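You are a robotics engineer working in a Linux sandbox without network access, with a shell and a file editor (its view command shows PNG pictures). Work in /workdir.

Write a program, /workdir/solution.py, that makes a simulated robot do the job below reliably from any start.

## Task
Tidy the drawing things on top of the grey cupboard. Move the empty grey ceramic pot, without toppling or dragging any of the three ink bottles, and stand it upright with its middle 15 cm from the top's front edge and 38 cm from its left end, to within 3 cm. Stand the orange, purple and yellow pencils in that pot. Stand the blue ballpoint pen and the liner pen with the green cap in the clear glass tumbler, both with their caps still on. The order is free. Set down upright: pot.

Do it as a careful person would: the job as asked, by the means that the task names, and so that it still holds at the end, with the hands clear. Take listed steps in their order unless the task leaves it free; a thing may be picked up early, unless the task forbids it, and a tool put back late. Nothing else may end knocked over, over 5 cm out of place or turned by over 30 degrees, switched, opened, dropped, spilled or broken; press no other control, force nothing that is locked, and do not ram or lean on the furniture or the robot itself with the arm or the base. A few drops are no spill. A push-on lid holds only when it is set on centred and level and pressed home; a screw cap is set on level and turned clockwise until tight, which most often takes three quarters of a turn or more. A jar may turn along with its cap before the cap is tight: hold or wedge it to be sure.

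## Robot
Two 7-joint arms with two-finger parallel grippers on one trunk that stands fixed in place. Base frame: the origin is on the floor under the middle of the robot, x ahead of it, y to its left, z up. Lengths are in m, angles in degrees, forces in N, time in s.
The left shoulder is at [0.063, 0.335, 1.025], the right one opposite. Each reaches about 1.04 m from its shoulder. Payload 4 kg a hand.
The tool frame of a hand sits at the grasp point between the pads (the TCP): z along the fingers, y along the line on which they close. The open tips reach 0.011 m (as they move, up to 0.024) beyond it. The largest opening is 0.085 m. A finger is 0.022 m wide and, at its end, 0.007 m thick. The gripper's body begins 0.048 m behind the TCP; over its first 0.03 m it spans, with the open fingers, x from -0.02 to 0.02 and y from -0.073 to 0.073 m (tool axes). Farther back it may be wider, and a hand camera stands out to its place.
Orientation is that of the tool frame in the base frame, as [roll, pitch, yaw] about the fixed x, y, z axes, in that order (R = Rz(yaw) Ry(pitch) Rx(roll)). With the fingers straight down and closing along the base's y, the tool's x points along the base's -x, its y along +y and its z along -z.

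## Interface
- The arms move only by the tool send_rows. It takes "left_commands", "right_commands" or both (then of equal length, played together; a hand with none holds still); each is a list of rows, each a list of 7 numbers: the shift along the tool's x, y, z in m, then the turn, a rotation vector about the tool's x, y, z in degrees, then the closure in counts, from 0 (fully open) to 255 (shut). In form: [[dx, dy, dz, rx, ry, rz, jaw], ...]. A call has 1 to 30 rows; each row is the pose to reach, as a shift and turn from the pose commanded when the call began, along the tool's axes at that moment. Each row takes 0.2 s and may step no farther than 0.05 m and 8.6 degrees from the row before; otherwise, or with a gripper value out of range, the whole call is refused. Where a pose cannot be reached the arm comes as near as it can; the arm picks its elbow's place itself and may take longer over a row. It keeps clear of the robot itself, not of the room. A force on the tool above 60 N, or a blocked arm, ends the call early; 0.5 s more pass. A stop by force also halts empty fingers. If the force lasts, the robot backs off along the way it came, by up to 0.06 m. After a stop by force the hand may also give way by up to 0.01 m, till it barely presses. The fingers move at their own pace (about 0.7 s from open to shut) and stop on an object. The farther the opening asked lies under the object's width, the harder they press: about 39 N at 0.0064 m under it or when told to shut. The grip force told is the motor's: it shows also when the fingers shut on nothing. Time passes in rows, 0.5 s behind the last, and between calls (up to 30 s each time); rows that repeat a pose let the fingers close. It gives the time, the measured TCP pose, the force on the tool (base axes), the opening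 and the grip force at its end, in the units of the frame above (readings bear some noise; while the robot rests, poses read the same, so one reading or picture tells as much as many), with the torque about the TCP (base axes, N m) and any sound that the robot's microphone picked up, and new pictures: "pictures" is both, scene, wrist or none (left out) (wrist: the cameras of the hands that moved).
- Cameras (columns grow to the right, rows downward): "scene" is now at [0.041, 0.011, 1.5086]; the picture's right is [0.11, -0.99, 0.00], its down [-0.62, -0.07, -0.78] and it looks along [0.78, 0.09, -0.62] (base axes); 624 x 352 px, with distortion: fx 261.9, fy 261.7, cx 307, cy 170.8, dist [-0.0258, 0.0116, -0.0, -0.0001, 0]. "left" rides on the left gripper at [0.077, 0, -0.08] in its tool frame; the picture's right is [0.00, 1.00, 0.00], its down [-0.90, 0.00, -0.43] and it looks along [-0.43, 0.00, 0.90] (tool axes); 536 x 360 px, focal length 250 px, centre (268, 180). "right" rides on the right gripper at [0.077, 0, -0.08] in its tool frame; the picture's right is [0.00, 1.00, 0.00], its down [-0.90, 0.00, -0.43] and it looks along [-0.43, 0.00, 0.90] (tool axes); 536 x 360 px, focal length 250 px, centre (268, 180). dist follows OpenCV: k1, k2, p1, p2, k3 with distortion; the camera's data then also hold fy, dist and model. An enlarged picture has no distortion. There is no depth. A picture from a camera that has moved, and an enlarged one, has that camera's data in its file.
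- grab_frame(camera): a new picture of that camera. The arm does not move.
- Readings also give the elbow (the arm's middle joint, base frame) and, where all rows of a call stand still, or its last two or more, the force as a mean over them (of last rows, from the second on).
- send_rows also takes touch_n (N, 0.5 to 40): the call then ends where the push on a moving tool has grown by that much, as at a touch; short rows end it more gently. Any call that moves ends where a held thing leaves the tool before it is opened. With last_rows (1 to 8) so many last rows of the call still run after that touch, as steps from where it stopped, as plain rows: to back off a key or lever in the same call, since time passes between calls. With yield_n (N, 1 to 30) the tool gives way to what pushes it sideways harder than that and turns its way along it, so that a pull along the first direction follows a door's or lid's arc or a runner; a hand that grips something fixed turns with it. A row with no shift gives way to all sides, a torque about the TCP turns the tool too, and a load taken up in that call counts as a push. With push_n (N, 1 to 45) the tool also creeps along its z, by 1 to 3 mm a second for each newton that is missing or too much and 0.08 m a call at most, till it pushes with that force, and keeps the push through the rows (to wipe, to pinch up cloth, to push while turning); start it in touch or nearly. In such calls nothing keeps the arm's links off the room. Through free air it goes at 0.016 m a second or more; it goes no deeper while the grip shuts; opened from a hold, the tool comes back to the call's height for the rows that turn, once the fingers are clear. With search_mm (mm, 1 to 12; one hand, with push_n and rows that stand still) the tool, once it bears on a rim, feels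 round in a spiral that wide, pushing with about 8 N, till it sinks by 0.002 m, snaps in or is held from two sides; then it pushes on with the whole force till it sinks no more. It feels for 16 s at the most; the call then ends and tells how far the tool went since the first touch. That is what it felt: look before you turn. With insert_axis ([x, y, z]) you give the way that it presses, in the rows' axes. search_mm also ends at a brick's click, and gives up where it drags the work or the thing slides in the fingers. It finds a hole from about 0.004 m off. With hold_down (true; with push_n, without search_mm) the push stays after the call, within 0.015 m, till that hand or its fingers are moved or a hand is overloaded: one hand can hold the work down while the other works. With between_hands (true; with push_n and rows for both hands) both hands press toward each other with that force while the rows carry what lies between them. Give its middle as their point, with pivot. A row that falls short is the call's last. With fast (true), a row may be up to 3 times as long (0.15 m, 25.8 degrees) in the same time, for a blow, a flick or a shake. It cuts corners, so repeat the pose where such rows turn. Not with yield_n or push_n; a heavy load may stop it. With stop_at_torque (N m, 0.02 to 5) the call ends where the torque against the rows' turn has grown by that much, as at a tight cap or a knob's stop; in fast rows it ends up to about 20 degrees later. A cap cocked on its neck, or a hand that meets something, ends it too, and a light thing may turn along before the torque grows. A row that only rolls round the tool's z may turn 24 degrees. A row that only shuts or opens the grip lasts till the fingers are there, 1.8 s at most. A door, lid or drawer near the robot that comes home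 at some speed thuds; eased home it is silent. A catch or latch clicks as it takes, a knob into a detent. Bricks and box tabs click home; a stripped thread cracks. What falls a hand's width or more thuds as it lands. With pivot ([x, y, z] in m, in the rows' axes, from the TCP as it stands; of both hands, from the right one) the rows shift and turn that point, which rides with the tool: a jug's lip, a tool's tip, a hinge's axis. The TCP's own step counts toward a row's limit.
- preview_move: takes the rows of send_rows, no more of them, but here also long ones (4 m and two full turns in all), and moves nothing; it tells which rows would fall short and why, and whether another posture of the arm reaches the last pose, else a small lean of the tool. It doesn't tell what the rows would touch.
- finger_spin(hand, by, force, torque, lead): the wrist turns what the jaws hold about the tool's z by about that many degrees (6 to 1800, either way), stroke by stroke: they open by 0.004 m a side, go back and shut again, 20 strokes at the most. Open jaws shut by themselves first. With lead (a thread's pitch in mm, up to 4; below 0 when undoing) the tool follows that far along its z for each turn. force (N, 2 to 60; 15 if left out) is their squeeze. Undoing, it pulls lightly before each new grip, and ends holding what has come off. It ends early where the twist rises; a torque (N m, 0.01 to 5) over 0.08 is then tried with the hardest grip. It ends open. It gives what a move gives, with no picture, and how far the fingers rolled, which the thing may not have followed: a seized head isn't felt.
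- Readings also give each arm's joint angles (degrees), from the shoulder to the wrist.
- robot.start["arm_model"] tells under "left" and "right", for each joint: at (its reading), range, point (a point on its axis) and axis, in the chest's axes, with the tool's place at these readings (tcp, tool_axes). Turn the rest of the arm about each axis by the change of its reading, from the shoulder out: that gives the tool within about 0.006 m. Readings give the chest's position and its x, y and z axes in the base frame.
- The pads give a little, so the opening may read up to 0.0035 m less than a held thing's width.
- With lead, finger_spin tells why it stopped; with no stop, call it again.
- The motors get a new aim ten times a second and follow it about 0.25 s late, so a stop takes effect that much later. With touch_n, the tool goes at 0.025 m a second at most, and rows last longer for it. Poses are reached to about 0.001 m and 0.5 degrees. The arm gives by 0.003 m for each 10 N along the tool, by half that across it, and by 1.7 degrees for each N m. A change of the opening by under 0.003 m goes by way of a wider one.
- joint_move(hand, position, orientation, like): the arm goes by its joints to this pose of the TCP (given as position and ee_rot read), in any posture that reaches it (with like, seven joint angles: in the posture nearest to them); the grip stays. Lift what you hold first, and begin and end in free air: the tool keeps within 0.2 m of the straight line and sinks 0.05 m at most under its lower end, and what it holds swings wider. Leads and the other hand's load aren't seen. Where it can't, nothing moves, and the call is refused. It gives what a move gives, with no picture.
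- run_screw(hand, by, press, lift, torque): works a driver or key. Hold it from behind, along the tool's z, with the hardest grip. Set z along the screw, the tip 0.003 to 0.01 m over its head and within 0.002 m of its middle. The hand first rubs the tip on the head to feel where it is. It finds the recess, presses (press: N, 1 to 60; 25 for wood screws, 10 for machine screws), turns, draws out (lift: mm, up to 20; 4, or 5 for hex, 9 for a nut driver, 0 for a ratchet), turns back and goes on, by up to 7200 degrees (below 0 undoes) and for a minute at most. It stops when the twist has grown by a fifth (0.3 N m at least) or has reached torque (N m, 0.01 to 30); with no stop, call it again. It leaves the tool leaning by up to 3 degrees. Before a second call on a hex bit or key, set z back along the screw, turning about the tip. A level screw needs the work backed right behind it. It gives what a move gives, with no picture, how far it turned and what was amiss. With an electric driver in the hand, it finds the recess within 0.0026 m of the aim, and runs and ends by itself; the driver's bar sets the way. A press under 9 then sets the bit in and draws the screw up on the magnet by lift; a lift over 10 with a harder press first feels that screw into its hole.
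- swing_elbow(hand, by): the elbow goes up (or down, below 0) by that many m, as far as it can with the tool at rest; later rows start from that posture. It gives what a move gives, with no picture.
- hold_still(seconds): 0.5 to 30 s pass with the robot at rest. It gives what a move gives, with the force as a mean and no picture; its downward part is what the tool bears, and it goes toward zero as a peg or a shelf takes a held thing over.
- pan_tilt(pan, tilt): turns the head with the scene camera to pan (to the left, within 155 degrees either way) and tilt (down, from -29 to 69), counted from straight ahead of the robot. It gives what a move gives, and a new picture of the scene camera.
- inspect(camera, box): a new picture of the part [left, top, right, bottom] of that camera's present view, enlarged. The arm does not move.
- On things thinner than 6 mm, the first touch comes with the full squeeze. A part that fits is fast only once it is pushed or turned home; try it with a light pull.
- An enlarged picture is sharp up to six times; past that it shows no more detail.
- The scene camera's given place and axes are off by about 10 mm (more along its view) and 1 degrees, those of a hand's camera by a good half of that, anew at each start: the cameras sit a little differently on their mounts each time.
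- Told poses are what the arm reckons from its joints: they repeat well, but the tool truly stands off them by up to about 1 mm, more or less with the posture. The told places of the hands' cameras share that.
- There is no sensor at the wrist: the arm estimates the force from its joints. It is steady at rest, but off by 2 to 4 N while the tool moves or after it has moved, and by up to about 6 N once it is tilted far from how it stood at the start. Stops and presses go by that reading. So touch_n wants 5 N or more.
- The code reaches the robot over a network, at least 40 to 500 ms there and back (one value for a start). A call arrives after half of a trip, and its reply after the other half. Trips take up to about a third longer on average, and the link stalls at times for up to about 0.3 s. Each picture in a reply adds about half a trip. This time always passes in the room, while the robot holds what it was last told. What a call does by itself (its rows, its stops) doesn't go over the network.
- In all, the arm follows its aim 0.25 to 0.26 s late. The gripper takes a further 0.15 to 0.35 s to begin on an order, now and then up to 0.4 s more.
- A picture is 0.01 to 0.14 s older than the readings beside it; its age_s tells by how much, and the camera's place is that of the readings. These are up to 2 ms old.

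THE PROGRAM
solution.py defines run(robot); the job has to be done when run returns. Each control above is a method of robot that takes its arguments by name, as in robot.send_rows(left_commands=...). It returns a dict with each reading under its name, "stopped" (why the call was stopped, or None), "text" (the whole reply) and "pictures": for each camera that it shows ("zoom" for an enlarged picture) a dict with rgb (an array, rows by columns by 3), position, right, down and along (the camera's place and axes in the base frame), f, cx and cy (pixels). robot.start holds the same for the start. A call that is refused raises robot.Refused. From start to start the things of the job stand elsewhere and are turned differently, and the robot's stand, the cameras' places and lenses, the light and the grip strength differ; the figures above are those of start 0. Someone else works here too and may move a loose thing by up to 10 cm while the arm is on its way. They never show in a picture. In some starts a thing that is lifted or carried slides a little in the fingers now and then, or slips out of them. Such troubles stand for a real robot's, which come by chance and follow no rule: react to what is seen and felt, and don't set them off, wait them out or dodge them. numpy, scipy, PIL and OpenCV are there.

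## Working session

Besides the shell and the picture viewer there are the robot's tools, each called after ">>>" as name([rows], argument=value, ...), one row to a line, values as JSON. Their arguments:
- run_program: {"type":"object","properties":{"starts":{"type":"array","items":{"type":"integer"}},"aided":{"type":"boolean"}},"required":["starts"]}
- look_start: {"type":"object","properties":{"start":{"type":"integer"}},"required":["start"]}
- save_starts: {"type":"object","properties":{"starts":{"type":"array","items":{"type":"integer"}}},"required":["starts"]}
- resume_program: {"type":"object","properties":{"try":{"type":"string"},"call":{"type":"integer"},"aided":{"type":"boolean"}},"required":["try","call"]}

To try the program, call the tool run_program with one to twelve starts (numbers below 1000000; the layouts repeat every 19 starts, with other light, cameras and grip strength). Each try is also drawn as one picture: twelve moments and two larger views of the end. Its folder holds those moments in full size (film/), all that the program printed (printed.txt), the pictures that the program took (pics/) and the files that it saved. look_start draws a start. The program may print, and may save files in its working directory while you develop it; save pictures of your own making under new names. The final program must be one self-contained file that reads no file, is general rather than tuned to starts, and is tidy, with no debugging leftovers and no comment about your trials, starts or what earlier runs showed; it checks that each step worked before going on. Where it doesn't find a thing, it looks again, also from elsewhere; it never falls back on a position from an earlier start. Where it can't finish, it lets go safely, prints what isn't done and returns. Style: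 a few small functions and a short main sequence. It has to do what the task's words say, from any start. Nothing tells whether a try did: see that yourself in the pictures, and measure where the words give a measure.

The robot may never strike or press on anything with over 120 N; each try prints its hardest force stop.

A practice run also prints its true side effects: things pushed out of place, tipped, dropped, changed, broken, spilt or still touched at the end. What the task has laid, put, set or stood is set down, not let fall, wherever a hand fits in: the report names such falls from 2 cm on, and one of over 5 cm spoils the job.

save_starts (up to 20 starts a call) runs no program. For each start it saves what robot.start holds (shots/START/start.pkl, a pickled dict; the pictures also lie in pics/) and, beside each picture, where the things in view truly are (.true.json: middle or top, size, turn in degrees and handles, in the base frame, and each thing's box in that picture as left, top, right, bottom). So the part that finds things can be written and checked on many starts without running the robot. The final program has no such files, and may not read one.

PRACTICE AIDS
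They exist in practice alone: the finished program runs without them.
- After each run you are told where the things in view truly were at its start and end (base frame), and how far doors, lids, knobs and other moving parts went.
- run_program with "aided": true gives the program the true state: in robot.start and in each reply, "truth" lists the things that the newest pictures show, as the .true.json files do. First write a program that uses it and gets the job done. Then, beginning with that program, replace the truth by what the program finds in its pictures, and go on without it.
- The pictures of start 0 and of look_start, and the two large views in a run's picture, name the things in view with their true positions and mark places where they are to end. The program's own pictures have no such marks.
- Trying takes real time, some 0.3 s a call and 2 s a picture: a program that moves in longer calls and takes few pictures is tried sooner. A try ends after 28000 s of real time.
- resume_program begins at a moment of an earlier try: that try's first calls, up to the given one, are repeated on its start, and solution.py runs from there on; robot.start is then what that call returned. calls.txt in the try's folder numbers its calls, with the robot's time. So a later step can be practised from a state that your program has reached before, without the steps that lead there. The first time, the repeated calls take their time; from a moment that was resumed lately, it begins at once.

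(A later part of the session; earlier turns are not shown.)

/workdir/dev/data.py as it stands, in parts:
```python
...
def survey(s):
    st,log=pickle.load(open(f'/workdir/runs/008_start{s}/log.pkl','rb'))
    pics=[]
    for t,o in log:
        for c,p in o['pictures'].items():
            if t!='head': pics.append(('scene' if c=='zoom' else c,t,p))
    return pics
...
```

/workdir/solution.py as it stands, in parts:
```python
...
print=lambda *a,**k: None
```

```bash
cd /workdir; ls; ls dev src runs; cat src/a_head.py; cat src/b_see.py
```

```text
__pycache__
dev
pics
runs
shots
solution.py
src
start0
dev:
data.py
kin.py
m.png
m_a.png
m_b.png
mont.py
o1.txt
o2.txt
proto1.py
t_cal.py
t_find.py

runs:
002_start1
003_start0
004_start0
005_start0
005_start4
006_start0
007_start0
008_start1
008_start12
008_start14
008_start15
008_start17
008_start2
008_start3
008_start4
008_start6
008_start8

src:
a_head.py
b_see.py
"""Tidies the drawing things on the grey cupboard.

The hand cameras and the head camera are calibrated against each other on the things themselves.
The pot is carried low to its place. Each pen and pencil is picked up near one end, turned upright,
lowered to the bottom of its holder and leant on the rim. Every step is checked by sight or touch.
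"""
from dataclasses import dataclass, replace
from itertools import product

import cv2
import numpy as np
from scipy.optimize import least_squares
from scipy.spatial.transform import Rotation

UP = np.array([0.0, 0.0, 1.0])
POT_FROM_FRONT, POT_FROM_LEFT = 0.15, 0.38


class Setback(Exception):
    """A step did not work out; the hands are empty and it may be tried again."""


# ---------------------------------------------------------------- the things and their shapes

@dataclass(frozen=True)
class Cup:
    name: str
    radius: float       # of the middle of the rim
    height: float
    wall: float
    bottom: float       # height of the inside bottom
    rim: str            # the shade in which the rim stands out


@dataclass(frozen=True)
class Stick:
    """A pen or pencil. Distances run from its head, the end that should finish on top."""
    name: str
    cup: Cup
    length: float
    radius: float
    bands: tuple        # (shade, from, to, radius, weight); the first is the most telling
    grips: tuple        # where it is held with its head up, and with its head down


POT = Cup("pot", 0.0325, 0.090, 0.005, 0.007, "glaze")
GLASS = Cup("glass tumbler", 0.0385, 0.092, 0.003, 0.010, "dark")


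def pencil(colour, length):
    bands = ((colour, 0.016, length, 0.0038, 0.88), ("wood", 0.005, 0.015, 0.003, 0.12))
    return Stick(colour + " pencil", POT, length, 0.0036, bands, (0.030, length - 0.018))


STICKS = (
    Stick("liner pen", GLASS, 0.1355, 0.0045,
          (("green", 0.0985, 0.1355, 0.0048, 0.5), ("white", 0.005, 0.0985, 0.0045, 0.5)), (0.018, 0.084)),
    Stick("ballpoint pen", GLASS, 0.163, 0.004,
          (("blue", 0.0, 0.038, 0.0055, 0.6), ("ink", 0.055, 0.150, 0.002, 0.4)), (0.053, 0.133)),
    pencil("orange", 0.154), pencil("purple", 0.154), pencil("yellow", 0.143))
INK_BOTTLE = ((0.025, 0.045), (0.015, 0.060))      # (radius, height) of body and cap
SPRAY_BOTTLE = ((0.050, 0.275),)


# ---------------------------------------------------------------- geometry

def unit(v):
    return v / np.linalg.norm(v, axis=-1, keepdims=True)


def heading(angle):
    return np.stack([np.cos(angle), np.sin(angle), np.zeros_like(angle)], -1)


def turn(vector):
    return cv2.Rodrigues(np.asarray(vector, float))[0]


def turn_vector(matrix):
    return Rotation.from_matrix(matrix).as_rotvec()


def grid(*axes):
    return np.stack(np.meshgrid(*axes, indexing="ij"), -1).reshape(-1, len(axes))


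def at_height(xy, z):
    return np.concatenate([xy[..., :2], np.full(xy.shape[:-1] + (1,), z)], -1)


def ramp(x, low, high):
    return np.clip((x - low) / (high - low), 0, 1)


def climb(score, seeds, steps, starts=4):
    """Pattern search from the best distinct seeds. Gives the peaks as (parameters, score), best first."""
    values = np.concatenate([score(part) for part in np.array_split(seeds, len(seeds) // 4000 + 1)])
    moves = grid(*[(0, -step, step) for step in steps])
    peaks = []
    for _ in range(starts):
        x, size = seeds[np.argmax(values)], 1.0
        values[(abs(seeds - x) < 5 * np.array(steps)).all(axis=1)] = -np.inf
        while size > 0.1:
            near = score(x + size * moves)
            best = np.argmax(near) if near.max() > near[0] + 1e-5 else 0
            x, size = x + size * moves[best], size if best else size / 2
        peaks.append((x, float(near[0])))
    return sorted(peaks, key=lambda peak: -peak[1])


# ---------------------------------------------------------------- pictures

HUES = {"orange": (22, 12), "wood": (30, 22), "yellow": (51, 13), "green": (140, 35), "blue": (229, 16),
        "purple": (270, 20)}


class Picture:
    """A white-balanced picture. mounts holds each camera's shift and turn from its told pose."""

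    def __init__(self, data, camera, mounts):
        self.data, self.camera, self.mounts, self.shades = data, camera, mounts, {}
        rgb = cv2.GaussianBlur(data["rgb"].astype(np.float32), (0, 0), 0.7)
        greyish = (np.ptp(rgb, axis=2) < 0.3 * rgb.max(axis=2)) & (rgb.min(axis=2) > 50)
        self.rgb = rgb / np.median(rgb[greyish] if greyish.any() else rgb.reshape(-1, 3) + 1, axis=0)

    def pose(self):
        axes = np.array([self.data[key] for key in ("right", "down", "along")], float).T
        mount = self.mounts[self.camera]
        return self.data["position"] + axes @ mount[:3], axes @ turn(mount[3:])

    def project(self, points):
        eye, axes = self.pose()
        local = (points - eye) @ axes
        return self.data["f"] * local[..., :2] / np.maximum(local[..., 2:], 1e-3) + (self.data["cx"], self.data["cy"])

    def sample(self, image, points):
        """The image's values where the points appear; not a number outside the picture."""
        pixels = (self.project(points) - 0.5).astype(np.float32).reshape(-1, 2)
        rows = np.resize(pixels, (len(pixels) // 1000 + 1, 1000, 2))
        values = cv2.remap(image, rows, None, cv2.INTER_LINEAR, borderValue=np.nan)
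        return values.ravel()[:len(pixels)].reshape(points.shape[:-1])

    def shade(self, name):
        """How strongly each pixel has that shade."""
        if name not in self.shades:
            red, green, blue = cv2.split(self.rgb)
            hue, saturation, value = cv2.split(cv2.cvtColor(self.rgb, cv2.COLOR_RGB2HSV))
            if name in HUES:
                middle, width = HUES[name]
                full = 0.35 if name == "wood" else 0.6
                self.shades[name] = (ramp(abs(hue - middle), 1.4 * width, 0.6 * width)
                                     * ramp(saturation, 0.15, full) * ramp(value, 0.2, 0.45))
            else:
                self.shades[name] = {
                    "white": lambda: 1.5 * np.minimum(np.minimum(red, green), blue),
                    "ink": lambda: 4 * np.clip((blue - green) / (green + 0.2), -0.2, 0.3),
                    "glaze": lambda: 3 * (blue - 0.6 * red),
                    "dark": lambda: -2 * np.log(green + 0.1),
                    "black": lambda: ramp(value, 0.75, 0.55) * ramp(saturation * value, 0.2, 0.1),
                    "top": lambda: 8 * np.clip(cv2.GaussianBlur((blue - red) / (green + 0.1), (0, 0), 1.5), -0.15, 0.15),
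                    "showy": lambda: np.maximum(ramp(value, 1.3, 1.6), ramp(red - blue, 0.3, 0.6)),
                }[name]()
        return self.shades[name]

    def stands_out(self, shade, points, *references):
        """How far the points outdo all their reference points in that shade, from 0 to 1."""
        image = self.shade(shade)
        lead = self.sample(image, points) - np.max([self.sample(image, r) for r in references], axis=0)
        return np.tanh(1.5 * np.maximum(np.nan_to_num(lead), 0))


# ---------------------------------------------------------------- finding things in pictures

def stick_match(pictures, stick, heads, axes, stations=14):
    """How well the stick fits the pictures, for each head position and direction of its axis."""
    heads, axes = heads[:, None], axes[:, None]
    total = 0
    for picture, (shade, first, last, radius, weight) in product(pictures, stick.bands):
        along = heads + np.linspace(first + 0.003, last - 0.003, stations)[:, None] * axes
        aside = (radius + 0.0025) * unit(np.cross(axes, along - picture.pose()[0]))
        shaft = picture.stands_out(shade, along, along + aside, along - aside).mean(axis=1)
        ends = along[:, [0, -1]]
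        blunt = picture.stands_out(shade, ends, ends + np.array([[-0.006], [0.006]]) * axes).mean(axis=1)
        total = total + weight * shaft * (0.7 + 0.3 * blunt)
    return total / len(pictures)


def thin_spots(pictures, shade, places):
    """Those of the places at which some picture shows a narrow patch of that shade."""
    ring = 0.012 * heading(np.arange(8) * np.pi / 4)
    spots = []
    for picture in pictures:
        image = picture.shade(shade)
        hits = places[picture.sample(image, places) > 0.3]
        spots.append(hits[(picture.sample(image, hits[:, None] + ring) > 0.3).sum(axis=1) <= 3])
    return np.random.default_rng(0).permutation(np.concatenate(spots))[:200]


def find_lying(pictures, stick, top, places):
    """Gives (head, axis) and the match of the stick lying on the top at one of the places."""
    shade, first, last = stick.bands[0][:3]
    spots = thin_spots(pictures, shade, at_height(places, top + stick.radius))
    if not len(spots):
        return None, 0.0

    def pose(x):
        axis = heading(x[..., 2])
        return at_height(x, top + stick.radius) - (first + last) / 2 * axis, axis

    def match(x):
        return stick_match(pictures, stick, *pose(x), stations=5 if len(x) > 100 else 20)

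    steps = (0.003, 0.003, 0.03)
    seeds = np.array([(*spot[:2], angle) for spot in spots for angle in np.radians(np.arange(0, 360, 5))])
    x = climb(match, seeds, steps)[0][0]
    x, score = climb(match, np.array([x, x + (0, 0, np.pi)]), steps, starts=2)[0]
    return pose(x), score


def find_cup(pictures, cup, rim_height, places):
    """Gives the middle of the cup's rim, at that height over one of the places, and its match."""
    def match(x):
        spokes = heading(np.linspace(0, 2 * np.pi, 16 if len(x) > 100 else 64, endpoint=False))
        rim = at_height(x, rim_height)[:, None] + cup.radius * spokes
        aside = (cup.wall / 2 + 0.003) * spokes
        return np.mean([np.sqrt(p.stands_out(cup.rim, rim, rim + aside, rim - aside)) for p in pictures], axis=(0, 2))

    x, score = climb(match, places[:, :2], (0.002, 0.002), starts=6)[0]
    return at_height(x, rim_height), score


def find_ink_bottles(pictures, top, places):
    """The ink bottles are told by their black caps."""
    spokes = heading(np.arange(8) * np.pi / 4)

    def match(x):
        caps = at_height(x, top + INK_BOTTLE[1][1] - 0.002)[:, None]
        return np.mean([p.stands_out("black", caps + 0.009 * spokes, caps + 0.022 * spokes) for p in pictures], axis=(0, 2))

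    found = []
    for x, score in climb(match, places[:, :2], (0.005, 0.005), starts=6):
        if score > 0.2 and all(np.linalg.norm(x - other) > 0.04 for other in found):
            found.append(x)
    return found[:3]


def find_spray_bottle(pictures, top, places):
    """The spray bottle is the one tall thing that is white or brightly labelled all the way up."""
    def match(x):
        total = 0
        for picture in pictures:
            foot = at_height(x, top)[:, None]
            near = unit(at_height(picture.pose()[0] - foot, 0))
            body = foot + np.concatenate([grid([0], [0], np.linspace(0.01, 0.15, 8)) + side * np.cross(UP, near)
                                          for side in (-0.015, 0.015)], axis=1)
            total = total + picture.stands_out("showy", body, foot + 0.06 * near).mean(axis=1)
        return total / len(pictures)

    x, score = climb(match, places[:, :2], (0.005, 0.005), starts=1)[0]
    return [x] if score > 0.3 else []


def find_edge(pictures, inside, outward):
    """An edge of the top as (outward normal, distance from the origin), where its grey ends."""
    def match(x):
        normals = heading(x[:, :1])
        line = inside + x[:, 1:, None] * normals + np.linspace(-0.18, 0.18, 25)[:, None] * np.cross(UP, normals)
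        total = 0
        for picture in pictures:
            looks_over_it = np.sum((line - picture.pose()[0]) * normals, axis=2) > 0
            total = total + looks_over_it * picture.stands_out("top", line - 0.005 * normals, line + 0.005 * normals)
        return total.mean(axis=1)

    seeds = grid(outward + np.radians(np.arange(-20, 21, 2)), np.arange(0.08, 0.6, 0.005))
    (angle, distance), score = climb(match, seeds, (0.01, 0.003))[0]
    if score < 0.25:
        raise Setback("an edge of the cupboard's top is not to be seen")
    return heading(angle), distance + inside @ heading(angle)


# ---------------------------------------------------------------- calibration

def sightings(pictures, top, places):
    """Marks on the things as (picture, name, height above the top, place as seen in that picture)."""
    seen = []
    for picture in pictures:
        for stick in STICKS:
            pose, score = find_lying([picture], stick, top, places)
            if score > 0.5:
                seen += [(picture, (stick.name, end), stick.radius, pose[0] + end * pose[1]) for end in (0, stick.length)]
        for cup in (POT, GLASS):
            rim, score = find_cup([picture], cup, top + cup.height, places)
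            if score > 0.42:
                seen.append((picture, cup.name, cup.height, rim))
    return seen


def adjust_cameras(seen, mounts, top):
    """Bundle adjustment: corrects the mounts in place. Gives the top's height and the marks' places."""
    names = list(dict.fromkeys(name for _, name, _, _ in seen))
    if len(names) < 5:
        raise Setback("too few of the drawing things are to be seen")
    marks = np.array([np.median([place[:2] for _, other, _, place in seen if other == name], axis=0) for name in names])
    pixels = [picture.project(place) for picture, _, _, place in seen]
    spread = np.concatenate([np.repeat((0.01, 0.017) if camera == "scene" else (0.006, 0.01), 3) for camera in mounts])

    def misfit(x):
        mounts.update(zip(list(mounts), x[1:19].reshape(3, 6)))
        errors = [x[1:19] / spread]
        for (picture, name, height, _), pixel in zip(seen, pixels):
            point = at_height(x[19:].reshape(-1, 2)[names.index(name)], x[0] + height)
            metres_per_pixel = np.linalg.norm(point - picture.pose()[0]) / picture.data["f"]
            errors.append((picture.project(point) - pixel) / (0.4 + 0.0005 / metres_per_pixel))
        return np.concatenate(errors)

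    x = np.concatenate([[top], *mounts.values(), marks.ravel()])
    for loss in ("soft_l1", "cauchy"):
        x = least_squares(misfit, x, loss=loss, f_scale=2.0, x_scale=0.01, max_nfev=40).x
    misfit(x)
    return x[0], x[19:].reshape(-1, 2)
```

```bash
cd /workdir; cat dev/proto1.py; cat dev/data.py; cat dev/t_cal.py; cat dev/mont.py
```

```text
import pickle
import cv2
import numpy as np
from scipy.spatial.transform import Rotation as Rot
UP=np.array([0,0,1.])
def rot(v): return cv2.Rodrigues(np.asarray(v,float))[0]
def rotvec(R): return Rot.from_matrix(R).as_rotvec()
def heading(a): return np.array([np.cos(np.radians(a)),np.sin(np.radians(a)),0])
def aim(az,tilt,roll=0):
    return Rot.from_euler('ZYZ',[az,180-tilt,roll],degrees=True).as_matrix()
class Arm:
    def __init__(s, robot, side):
        start=robot.start; s.robot=robot; s.side=side; s.now=start; s.jaw=0
        m=start['arm_model'][side]
        C=np.array(start['chest axes']).T; c=np.array(start['chest position'])
        s.at=np.radians(m['at']); s.lim=np.radians(m['range'])
        s.pt=np.array(m['point'])@C.T+c; s.ax=np.array(m['axis'])@C.T
        s.ax/=np.linalg.norm(s.ax,axis=1)[:,None]
        s.tcp=C@m['tcp']+c; s.R0=Rot.from_matrix(C@np.array(m['tool_axes']).T).as_matrix()
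    def fk(s,q):
        R=np.eye(3); t=np.zeros(3); P=[];A=[]
        for p,a,d in zip(s.pt,s.ax,q-s.at):
            P.append(R@p+t); A.append(R@a)
            r=rot(a*d); t=t+R@(p-r@p); R=R@r
        return R@s.tcp+t, R@s.R0, np.array(P), np.array(A)
    def ik(s,p,R,q):
        lo,hi=(s.lim+np.radians([8,-8])).T
        lo[5]=np.radians(15)
        q=np.array(q)
        for it in range(120):
            p0,R0,P,A=s.fk(q)
            e=np.r_[p-p0,0.3*rotvec(R@R0.T)]
            J=np.r_[np.cross(A,p0-P).T,0.3*A.T]
            want=np.zeros(7); want[2]=-0.3*q[2]
            want+=np.maximum(lo+0.25-q,0)+np.minimum(hi-0.25-q,0)
            if it>60: want*=0
            dq=want+J.T@np.linalg.solve(J@J.T+1e-4*np.eye(6),e-J@want)
            dq*=min(1,0.3/np.abs(dq).max())
            q=np.clip(q+dq,lo,hi)
            if np.abs(dq).max()<1e-3: break
        return q if np.linalg.norm(e)<1e-3 else None
    def solve(s,p,R):
        sol=[]
        for j5,j7 in ((0,-2.2),(0,0),(0,2.2),(-1.8,1.8),(1.8,-1.8)):
            q=s.ik(p,R,[0.2,0.6,0,1.3,j5,1.0,j7])
            if q is not None: sol.append(q)
        return min(sol,key=lambda q: 2*abs(q[2])+abs(q[4])+abs(q[6])) if sol else None
    def travel(s,p,R,bulge=(0,0,0),tag='travel',**kw):
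        q0=np.radians(s.now[s.side+'_joint angles']); q1=s.solve(np.array(p),R); print('   ik',np.round(np.degrees(q1)))
        t=np.linspace(0,1,61); Rs=[s.fk(q0+(q1-q0)*k)[1] for k in t]; Rs[-1]=R
        ps=s.p+np.outer(t,np.array(p)-s.p)+np.outer(4*t*(1-t),bulge)
        poses=[]; last=(ps[0],Rs[0])
        for i in range(1,61):
            if i==60 or np.linalg.norm(ps[i+1]-last[0])>0.035 or np.linalg.norm(rotvec(last[1].T@Rs[i+1]))>np.radians(7.5):
                last=(ps[i],Rs[i]); poses.append(last)
        mk=lambda poses:[[*map(float,s.R.T@(a-s.p)),*map(float,np.degrees(rotvec(s.R.T@b))),s.jaw] for a,b in poses]
        print('   rows',len(poses))
        for c in np.array_split(np.arange(len(poses)),(len(poses)+19)//20):
            rows=mk([poses[i] for i in c])
            pv=s.robot.preview_move(**{s.side+'_commands':rows})['text']
            if pv!='every row is in reach': print('   PREVIEW',pv)
            o=s.note(s.robot.send_rows(**{s.side+'_commands':rows},**(kw if c[-1]==len(poses)-1 else {})),tag)
        return o
    @property
    def p(s): return np.array(s.now[s.side+'_position'])
    @property
    def R(s): return Rot.from_euler('xyz',s.now[s.side+'_ee_rot'],degrees=True).as_matrix()
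    def note(s,o,tag):
        s.now=o; LOG.append((tag,o))
        print(tag,s.side,'t',o['time'],o['stopped'],*[o[s.side+k] for k in ('_position','_ee_rot','_wrist_force','_width','_gripper_force','_joint angles')], [l for l in o['text'].split('\n') if not l.startswith(('left_','right_','time','chest','head','left joints','right joints'))])
        return o
    def swing(s,p,R,tag='swing'):
        q=s.solve(np.array(p),R); print('   ik',None if q is None else np.round(np.degrees(q)))
        return s.note(s.robot.joint_move(hand=s.side,position=list(map(float,p)),orientation=Rot.from_matrix(R).as_euler('xyz',degrees=True).tolist(),like=np.degrees(q).tolist()),tag)
    def line(s,p=None,R=None,jaw=None,step=0.03,tag='line',**kw):
        if jaw is not None: s.jaw=jaw
        p=s.p if p is None else p; R=s.R if R is None else R
        d=s.R.T@(p-s.p); w=np.degrees(rotvec(s.R.T@R))
        n=min(30,int(max(np.linalg.norm(d)/step,np.linalg.norm(w)/6))+1)
        rows=[[*map(float,d*k/n),*map(float,w*k/n),s.jaw] for k in range(1,n+1)]
        return s.note(s.robot.send_rows(**{s.side+'_commands':rows},**kw),tag)
LOG=[]
def run(robot):
    try: main(robot)
    finally: pickle.dump((robot.start,LOG),open('log.pkl','wb'))
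def zoom(robot,cam,P,half):
    u=P-cam['position']; x=cam['cx']+cam['f']*(u@cam['right'])/(u@cam['along']); y=cam['cy']+cam['f']*(u@cam['down'])/(u@cam['along'])
    o=robot.inspect(camera='scene',box=[int(x-half),int(y-half*.6),int(x+half),int(y+half*.6)]); LOG.append(('zoom',o))
def main(robot):
    L,Rr=Arm(robot,'left'),Arm(robot,'right')
    T=robot.start['truth']; print(type(T), T if isinstance(T,dict) else '')
    things={}
    for t in (T if isinstance(T,list) else sum(T.values(),[])): things.setdefault(t['name'],[]).append(t)
    c=np.array(things['art cupboard top'][0]['top']); top=c[2]
    pot=np.array(things['pen pot'][0]['centre']); glass=np.array(things['brush glass'][0]['centre'])
    park=lambda a,sg,**kw: a.travel([0.47,sg*0.42,1.2],aim(-sg*25,50,180),tag='park',**kw)
    for a,sg in ((L,1),(Rr,-1)):
        a.travel([0.55,sg*0.17,1.18],aim(0,12),tag='viewC'); a.line(pictures='wrist',tag='C')
        a.travel([0.60,sg*0.17,1.2],aim(-sg*10,30,180),tag='viewA'); a.line(pictures='wrist',tag='A')
        park(a,sg); a.line(pictures='wrist',tag='B')
    o=robot.pan_tilt(pan=0,tilt=42); LOG.append(('head',o)); cam=o['pictures']['scene']
    zoom(robot,cam,np.array([0.72,0,0.93]),150)
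    if SURVEY: return
    # pot
    R=aim(-45,60,180); g=np.array([pot[0],pot[1],top+0.078])
    L.travel(g-0.07*R[:,2]+0.01*UP,R,bulge=(0,0,0.03),pictures='wrist'); L.line(g,R,step=0.01,pictures='wrist'); L.line(g,R,jaw=255)
    L.line(g+0.02*UP,R,step=0.005,pictures='wrist'); zoom(robot,cam,pot,55)
    goal=np.array([c[0]-0.08,c[1],top+0.078])
    L.line(g+0.02*UP-[0.06,0,0],R,step=0.01); L.line(goal+0.02*UP,R,step=0.015)
    L.line(goal+0.004*UP,R,step=0.005);L.line(goal-0.006*UP,R,step=0.001,touch_n=6,tag='touch'); L.line(jaw=0); L.line(goal-0.07*R[:,2]+0.03*UP,R,pictures='wrist')
    park(L,1,bulge=(0,0,0.05))
    jobs=[(L,c+[-0.105+0.018,0.13,0],0,0.117,glass,0.015,-35,1),(L,c+[-0.105,0.32,0],-90,0.110,glass,0.015,-35,-1),
          (Rr,c+[-0.105+0.03,-0.11,0],0,0.124,goal,0.007,55,1),(Rr,c+[-0.105+0.03,-0.17,0],0,0.124,goal,0.007,55,-1),(Rr,c+[-0.105+0.03,-0.23,0],0,0.113,goal,0.007,55,0)]
    for a,g,az,below,cup,floor,az2,side in jobs:
        R=aim(az,15); tip=0.020
        at=lambda h: g+h*UP-tip*R[:,2]
        a.jaw=150
        a.travel(at(0.09),R,bulge=(0,0,0.05),pictures='wrist',tag='hover'); a.line(at(0.008),R,step=0.015,jaw=170,pictures='wrist')
        a.line(at(-0.005),R,step=0.001,touch_n=6,tag='touch')
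        p=a.p+0.002*UP
        a.line(p,R); a.line(p,R,jaw=255,tag='shut')
        a.line(p+[-0.01,0,0.10],R,step=0.015,pictures='wrist')
        hold=R.T@(g+0.004*UP-p); axis=R.T@heading(az)
        u=heading(az2+side*80)
        R2=rot(np.cross(UP,u)*np.radians(11))@aim(az2,75,180); foot=np.array([cup[0],cup[1],top+floor+0.003])+0.005*u
        place=lambda R2,foot: foot-R2@(hold+below*axis)
        a.travel(place(R2,foot+0.11*UP),R2,bulge=(-0.02,0,0.05),pictures='wrist',tag='above'); zoom(robot,cam,foot+0.14*UP,70)
        a.line(place(R2,foot),R2,step=0.005,touch_n=10,pictures='wrist',tag='in'); zoom(robot,cam,foot+0.08*UP,55)
        a.line(jaw=190); a.line(a.p-0.06*R2[:,2]+0.03*UP,R2,step=0.015,pictures='wrist',tag='back')
        park(a,np.sign(a.pt[0][1]),bulge=(0,0,0.05),pictures='wrist'); zoom(robot,cam,foot+0.08*UP,55)
SURVEY=False
import pickle, json, glob, numpy as np, cv2
def truth(s):
    T={}
    for c in ['scene','left','right']:
        for t in json.load(open(f'/workdir/shots/{s%19}/pics/000_{c}.true.json'))['things']: T[t['name']]=t
    c=np.array(T['art cupboard top']['top'])
    v=lambda x,y,z: c+[x,y,z]
    return dict(top=c,pot=v(.075,.02,0),glass=np.r_[T['brush glass']['centre'][:2],.9],
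      orange=(v(-.105,-.11,.0035),v(.049,-.11,.0035)),purple=(v(-.105,-.17,.0035),v(.049,-.17,.0035)),yellow=(v(-.105,-.23,.0035),v(.038,-.23,.0035)),
      liner=(v(-.105,.13,.0045),v(.0305,.13,.0045)),ballpoint=(v(-.104,.373,.005),v(-.105,.21,.004)),
      inks=[v(.075,y,0) for y in (.09,-.05,-.11)],spray=v(.075,-.25,0))
def survey(s):
    st,log=pickle.load(open(f'/workdir/runs/008_start{s}/log.pkl','rb'))
    pics=[]
    for t,o in log:
        for c,p in o['pictures'].items():
            if t!='head': pics.append(('scene' if c=='zoom' else c,t,p))
    return pics
def proj(p,P):
    u=np.asarray(P)-p['position']; z=u@p['along']
    return np.stack([p['cx']+p['f']*(u@p['right'])/z,p['cy']+p['f']*(u@p['down'])/z],-1)
STARTS=[1,2,3,4,6,8,12,14,15,17]
import sys,time; sys.path.insert(0,'/workdir/dev')
from data import *
exec(open('src/a_head.py').read()+open('src/b_see.py').read())
key={'liner pen':'liner','ballpoint pen':'ballpoint'}
np.set_printoptions(precision=1,suppress=True,linewidth=200)
wide=grid(np.arange(.35,1.1,.003),np.arange(-.55,.55,.003))
for s in STARTS[int(sys.argv[1]):int(sys.argv[2])]:
    T=truth(s); m={c:np.zeros(6) for c in('left','right','scene')}
    P=[Picture(d,cam,m) for cam,t,d in survey(s)]; t0=time.time()
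    top=float(sys.argv[3]); tops=[]
    for it in range(3):
        seen=sightings(P,top,wide); top,marks=adjust_cameras(seen,m,top); tops.append((len(seen),round(top,4)))
    print(s,tops,f'{time.time()-t0:.0f}s',{c:(v[:3]*1000,np.degrees(v[3:])) for c,v in m.items()}.__repr__().replace('array',''))
    inside=at_height(np.median(marks,axis=0),top); t0=time.time()
    E=[find_edge(P,inside,np.radians(a)) for a in (180,90,0,-90)]
    print('   edges',[(round(np.degrees(np.arctan2(n[1],n[0])),1),round((d-n@T['top']-h)*1000,1)) for (n,d),h in zip(E,(.23,.38,.23,.38))].__repr__().replace('np.float64',''),f'{time.time()-t0:.1f}s')
    places=grid(np.arange(.35,1.1,.0025),np.arange(-.55,.55,.0025)); places=places[np.all([places@n[:2]<d for n,d in E],axis=0)]
    V=[P[6],P[2],P[5]]; line='  '; t0=time.time()
    for k in STICKS:
        pose,sc=find_lying(V,k,top,places); h=T[key.get(k.name,k.name.split()[0])][0]
        line+=f' | {k.name[:3]} {sc:.2f} {(pose[0]-h)[:2]*1000}'
    for c,n in((POT,'pot'),(GLASS,'glass')):
        x,sc=find_cup(V,c,top+c.height,places); line+=f' | {n} {sc:.2f} {((x-T[n])[:2])*1000}'
    print(line)
    print('   inks',[min([np.linalg.norm(x-i[:2]) for i in T['inks']]).round(3).item() for x in find_ink_bottles(V,top,places)],'spray',[(x-T['spray'][:2])*1000 for x in find_spray_bottle(V,top,places)],f'{time.time()-t0:.1f}s')
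import sys
from PIL import Image
def mont(files, out, cols=2, scale=1):
    ims=[Image.open(f).convert('RGB') for f in files]
    w=max(i.width for i in ims); h=max(i.height for i in ims)
    rows=(len(ims)+cols-1)//cols
    M=Image.new('RGB',(w*cols,h*rows))
    for k,i in enumerate(ims): M.paste(i,(w*(k%cols),h*(k//cols)))
    if scale!=1: M=M.resize((int(M.width*scale),int(M.height*scale)),Image.LANCZOS)
    M.save(out)
if __name__=='__main__':
    mont(sys.argv[3:], 'dev/m.png', int(sys.argv[1]), float(sys.argv[2]))
```

```bash
cd /workdir; ls runs/005_start0 runs/005_start0/pics | head -80; python -c "
import pickle
st,log=pickle.load(open('runs/005_start0/log.pkl','rb'))
for i,(t,o) in enumerate(log):
    print(i,t,list(o.get('pictures',{}).keys()),end=' | ')
print(st.keys())
print(st['text'][:3000])
"
```

```text
runs/005_start0:
calls.txt
film
film.png
log.pkl
pics
printed.txt
solution.py

runs/005_start0/pics:
000_left.json
000_left.png
000_right.json
000_right.png
000_scene.json
000_scene.png
003_left.json
003_left.png
009_left.json
009_left.png
013_left.json
013_left.png
016_right.json
016_right.png
022_right.json
022_right.png
026_right.json
026_right.png
027_scene.json
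027_scene.png
028_zoom.json
028_zoom.png
030_left.json
030_left.png
031_left.json
031_left.png
034_left.json
034_left.png
035_zoom.json
035_zoom.png
043_left.json
043_left.png
050_left.json
050_left.png
051_left.json
051_left.png
056_left.json
056_left.png
061_left.json
061_left.png
063_zoom.json
063_zoom.png
064_left.json
064_left.png
066_zoom.json
066_zoom.png
068_left.json
068_left.png
070_left.json
070_left.png
072_zoom.json
072_zoom.png
074_left.json
074_left.png
075_left.json
075_left.png
080_left.json
080_left.png
085_left.json
085_left.png
087_zoom.json
087_zoom.png
088_left.json
088_left.png
089_zoom.json
089_zoom.png
092_left.json
092_left.png
094_left.json
094_left.png
0 viewC [] | 1 C ['left'] | 2 viewA [] | 3 viewA [] | 4 A ['left'] | 5 park [] | 6 B ['left'] | 7 viewC [] | 8 C ['right'] | 9 viewA [] | 10 viewA [] | 11 A ['right'] | 12 park [] | 13 B ['right'] | 14 head ['scene'] | 15 zoom ['zoom'] | 16 travel ['left'] | 17 line ['left'] | 18 line [] | 19 line ['left'] | 20 zoom ['zoom'] | 21 line [] | 22 line [] | 23 line [] | 24 touch [] | 25 line [] | 26 line ['left'] | 27 park [] | 28 hover [] | 29 hover ['left'] | 30 line ['left'] | 31 touch [] | 32 line [] | 33 shut [] | 34 line ['left'] | 35 above [] | 36 above ['left'] | 37 zoom ['zoom'] | 38 in ['left'] | 39 zoom ['zoom'] | 40 line [] | 41 back ['left'] | 42 park ['left'] | 43 zoom ['zoom'] | 44 hover ['left'] | 45 line ['left'] | 46 touch [] | 47 line [] | 48 shut [] | 49 line ['left'] | 50 above [] | 51 above ['left'] | 52 zoom ['zoom'] | 53 in ['left'] | 54 zoom ['zoom'] | 55 line [] | 56 back ['left'] | 57 park ['left'] | 58 zoom ['zoom'] | 59 hover [] | 60 hover ['right'] | 61 line ['right'] | 62 touch [] | 63 line [] | 64 shut [] | 65 line ['right'] | 66 above ['right'] | 67 zoom ['zoom'] | 68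 in ['right'] | 69 zoom ['zoom'] | 70 line [] | 71 back ['right'] | 72 park ['right'] | 73 zoom ['zoom'] | 74 hover [] | 75 hover ['right'] | 76 line ['right'] | 77 touch [] | 78 line [] | 79 shut [] | 80 line ['right'] | 81 above [] | 82 above ['right'] | 83 zoom ['zoom'] | 84 in ['right'] | 85 zoom ['zoom'] | 86 line [] | 87 back ['right'] | 88 park ['right'] | 89 zoom ['zoom'] | 90 hover [] | 91 hover ['right'] | 92 line ['right'] | 93 touch [] | 94 line [] | 95 shut [] | 96 line ['right'] | 97 above ['right'] | 98 zoom ['zoom'] | 99 in ['right'] | 100 zoom ['zoom'] | 101 line [] | 102 back ['right'] | 103 park ['right'] | 104 zoom ['zoom'] | dict_keys(['stopped', 'text', 'time', 'left_position', 'left_ee_rot', 'left_wrist_force', 'left_moment', 'left_width', 'left_gripper_force', 'left_joint angles', 'left_elbow', 'right_position', 'right_ee_rot', 'right_wrist_force', 'right_moment', 'right_width', 'right_gripper_force', 'right_joint angles', 'right_elbow', 'chest position', 'chest axes', 'head pan, tilt', 'truth', 'pictures', 'arm_model'])
time: 0.0
left_position: [0.3281, 0.1846, 1.2088]
left_ee_rot: [-180.0, 0.0, 179.9]
left_wrist_force: [0.0, 0.0, 0.0]
left_moment: [0.0, 0.0, 0.0]
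left_width: 0.0852
left_gripper_force: 0.1
left_joint angles: [32.0, -0.2, 3.8, 76.9, 0.0, 103.4, 151.8]
left_elbow: [0.0623, 0.3351, 1.4459]
right_position: [0.352, -0.1323, 1.2109]
right_ee_rot: [-180.0, 0.0, 180.0]
right_wrist_force: [0.0, 0.0, 0.0]
right_moment: [0.0, 0.0, 0.0]
right_width: 0.0852
right_gripper_force: 0.1
right_joint angles: [32.2, 6.7, -2.1, 69.1, 0.2, 104.3, 145.9]
right_elbow: [0.104, -0.3089, 1.4429]
chest position: [-0.0, 0.0, 1.0247]
chest axes: [[1.0, -0.0004, 0.0], [0.0004, 1.0, 0.0], [0.0, 0.0, 1.0]]
head pan, tilt: [6.5, 38.7]
```

View /workdir/runs/005_start0/film.png

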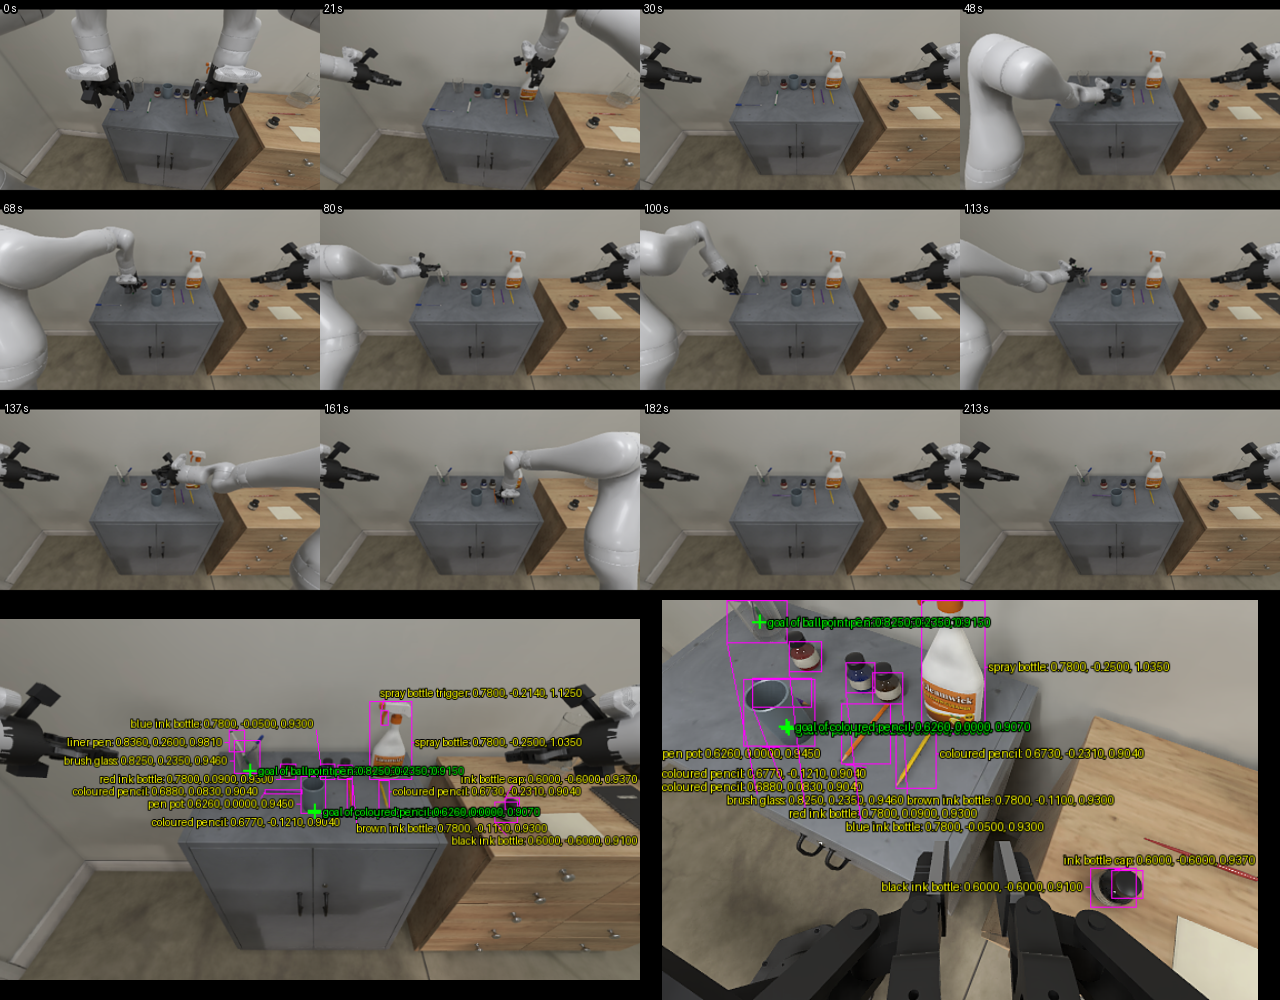

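```bash
cd /workdir; python - <<'E'
import sys; sys.path.insert(0,'dev')
from data import *
from PIL import Image
P=survey(3)
for i,(c,t,d) in enumerate(P):
    Image.fromarray(d['rgb']).save(f'dev/s{i}.png'); print(i,c,t,d['rgb'].shape,d['f'])
E
python dev/mont.py 3 0.85 dev/s0.png dev/s1.png dev/s2.png dev/s3.png dev/s4.png dev/s5.png dev/s6.png
```

```text
0 left C (360, 536, 3) 250.1
1 left A (360, 536, 3) 250.1
2 left B (360, 536, 3) 250.1
3 right C (360, 536, 3) 250.1
4 right A (360, 536, 3) 250.1
5 right B (360, 536, 3) 250.1
6 scene zoom (350, 624, 3) 512.4
```

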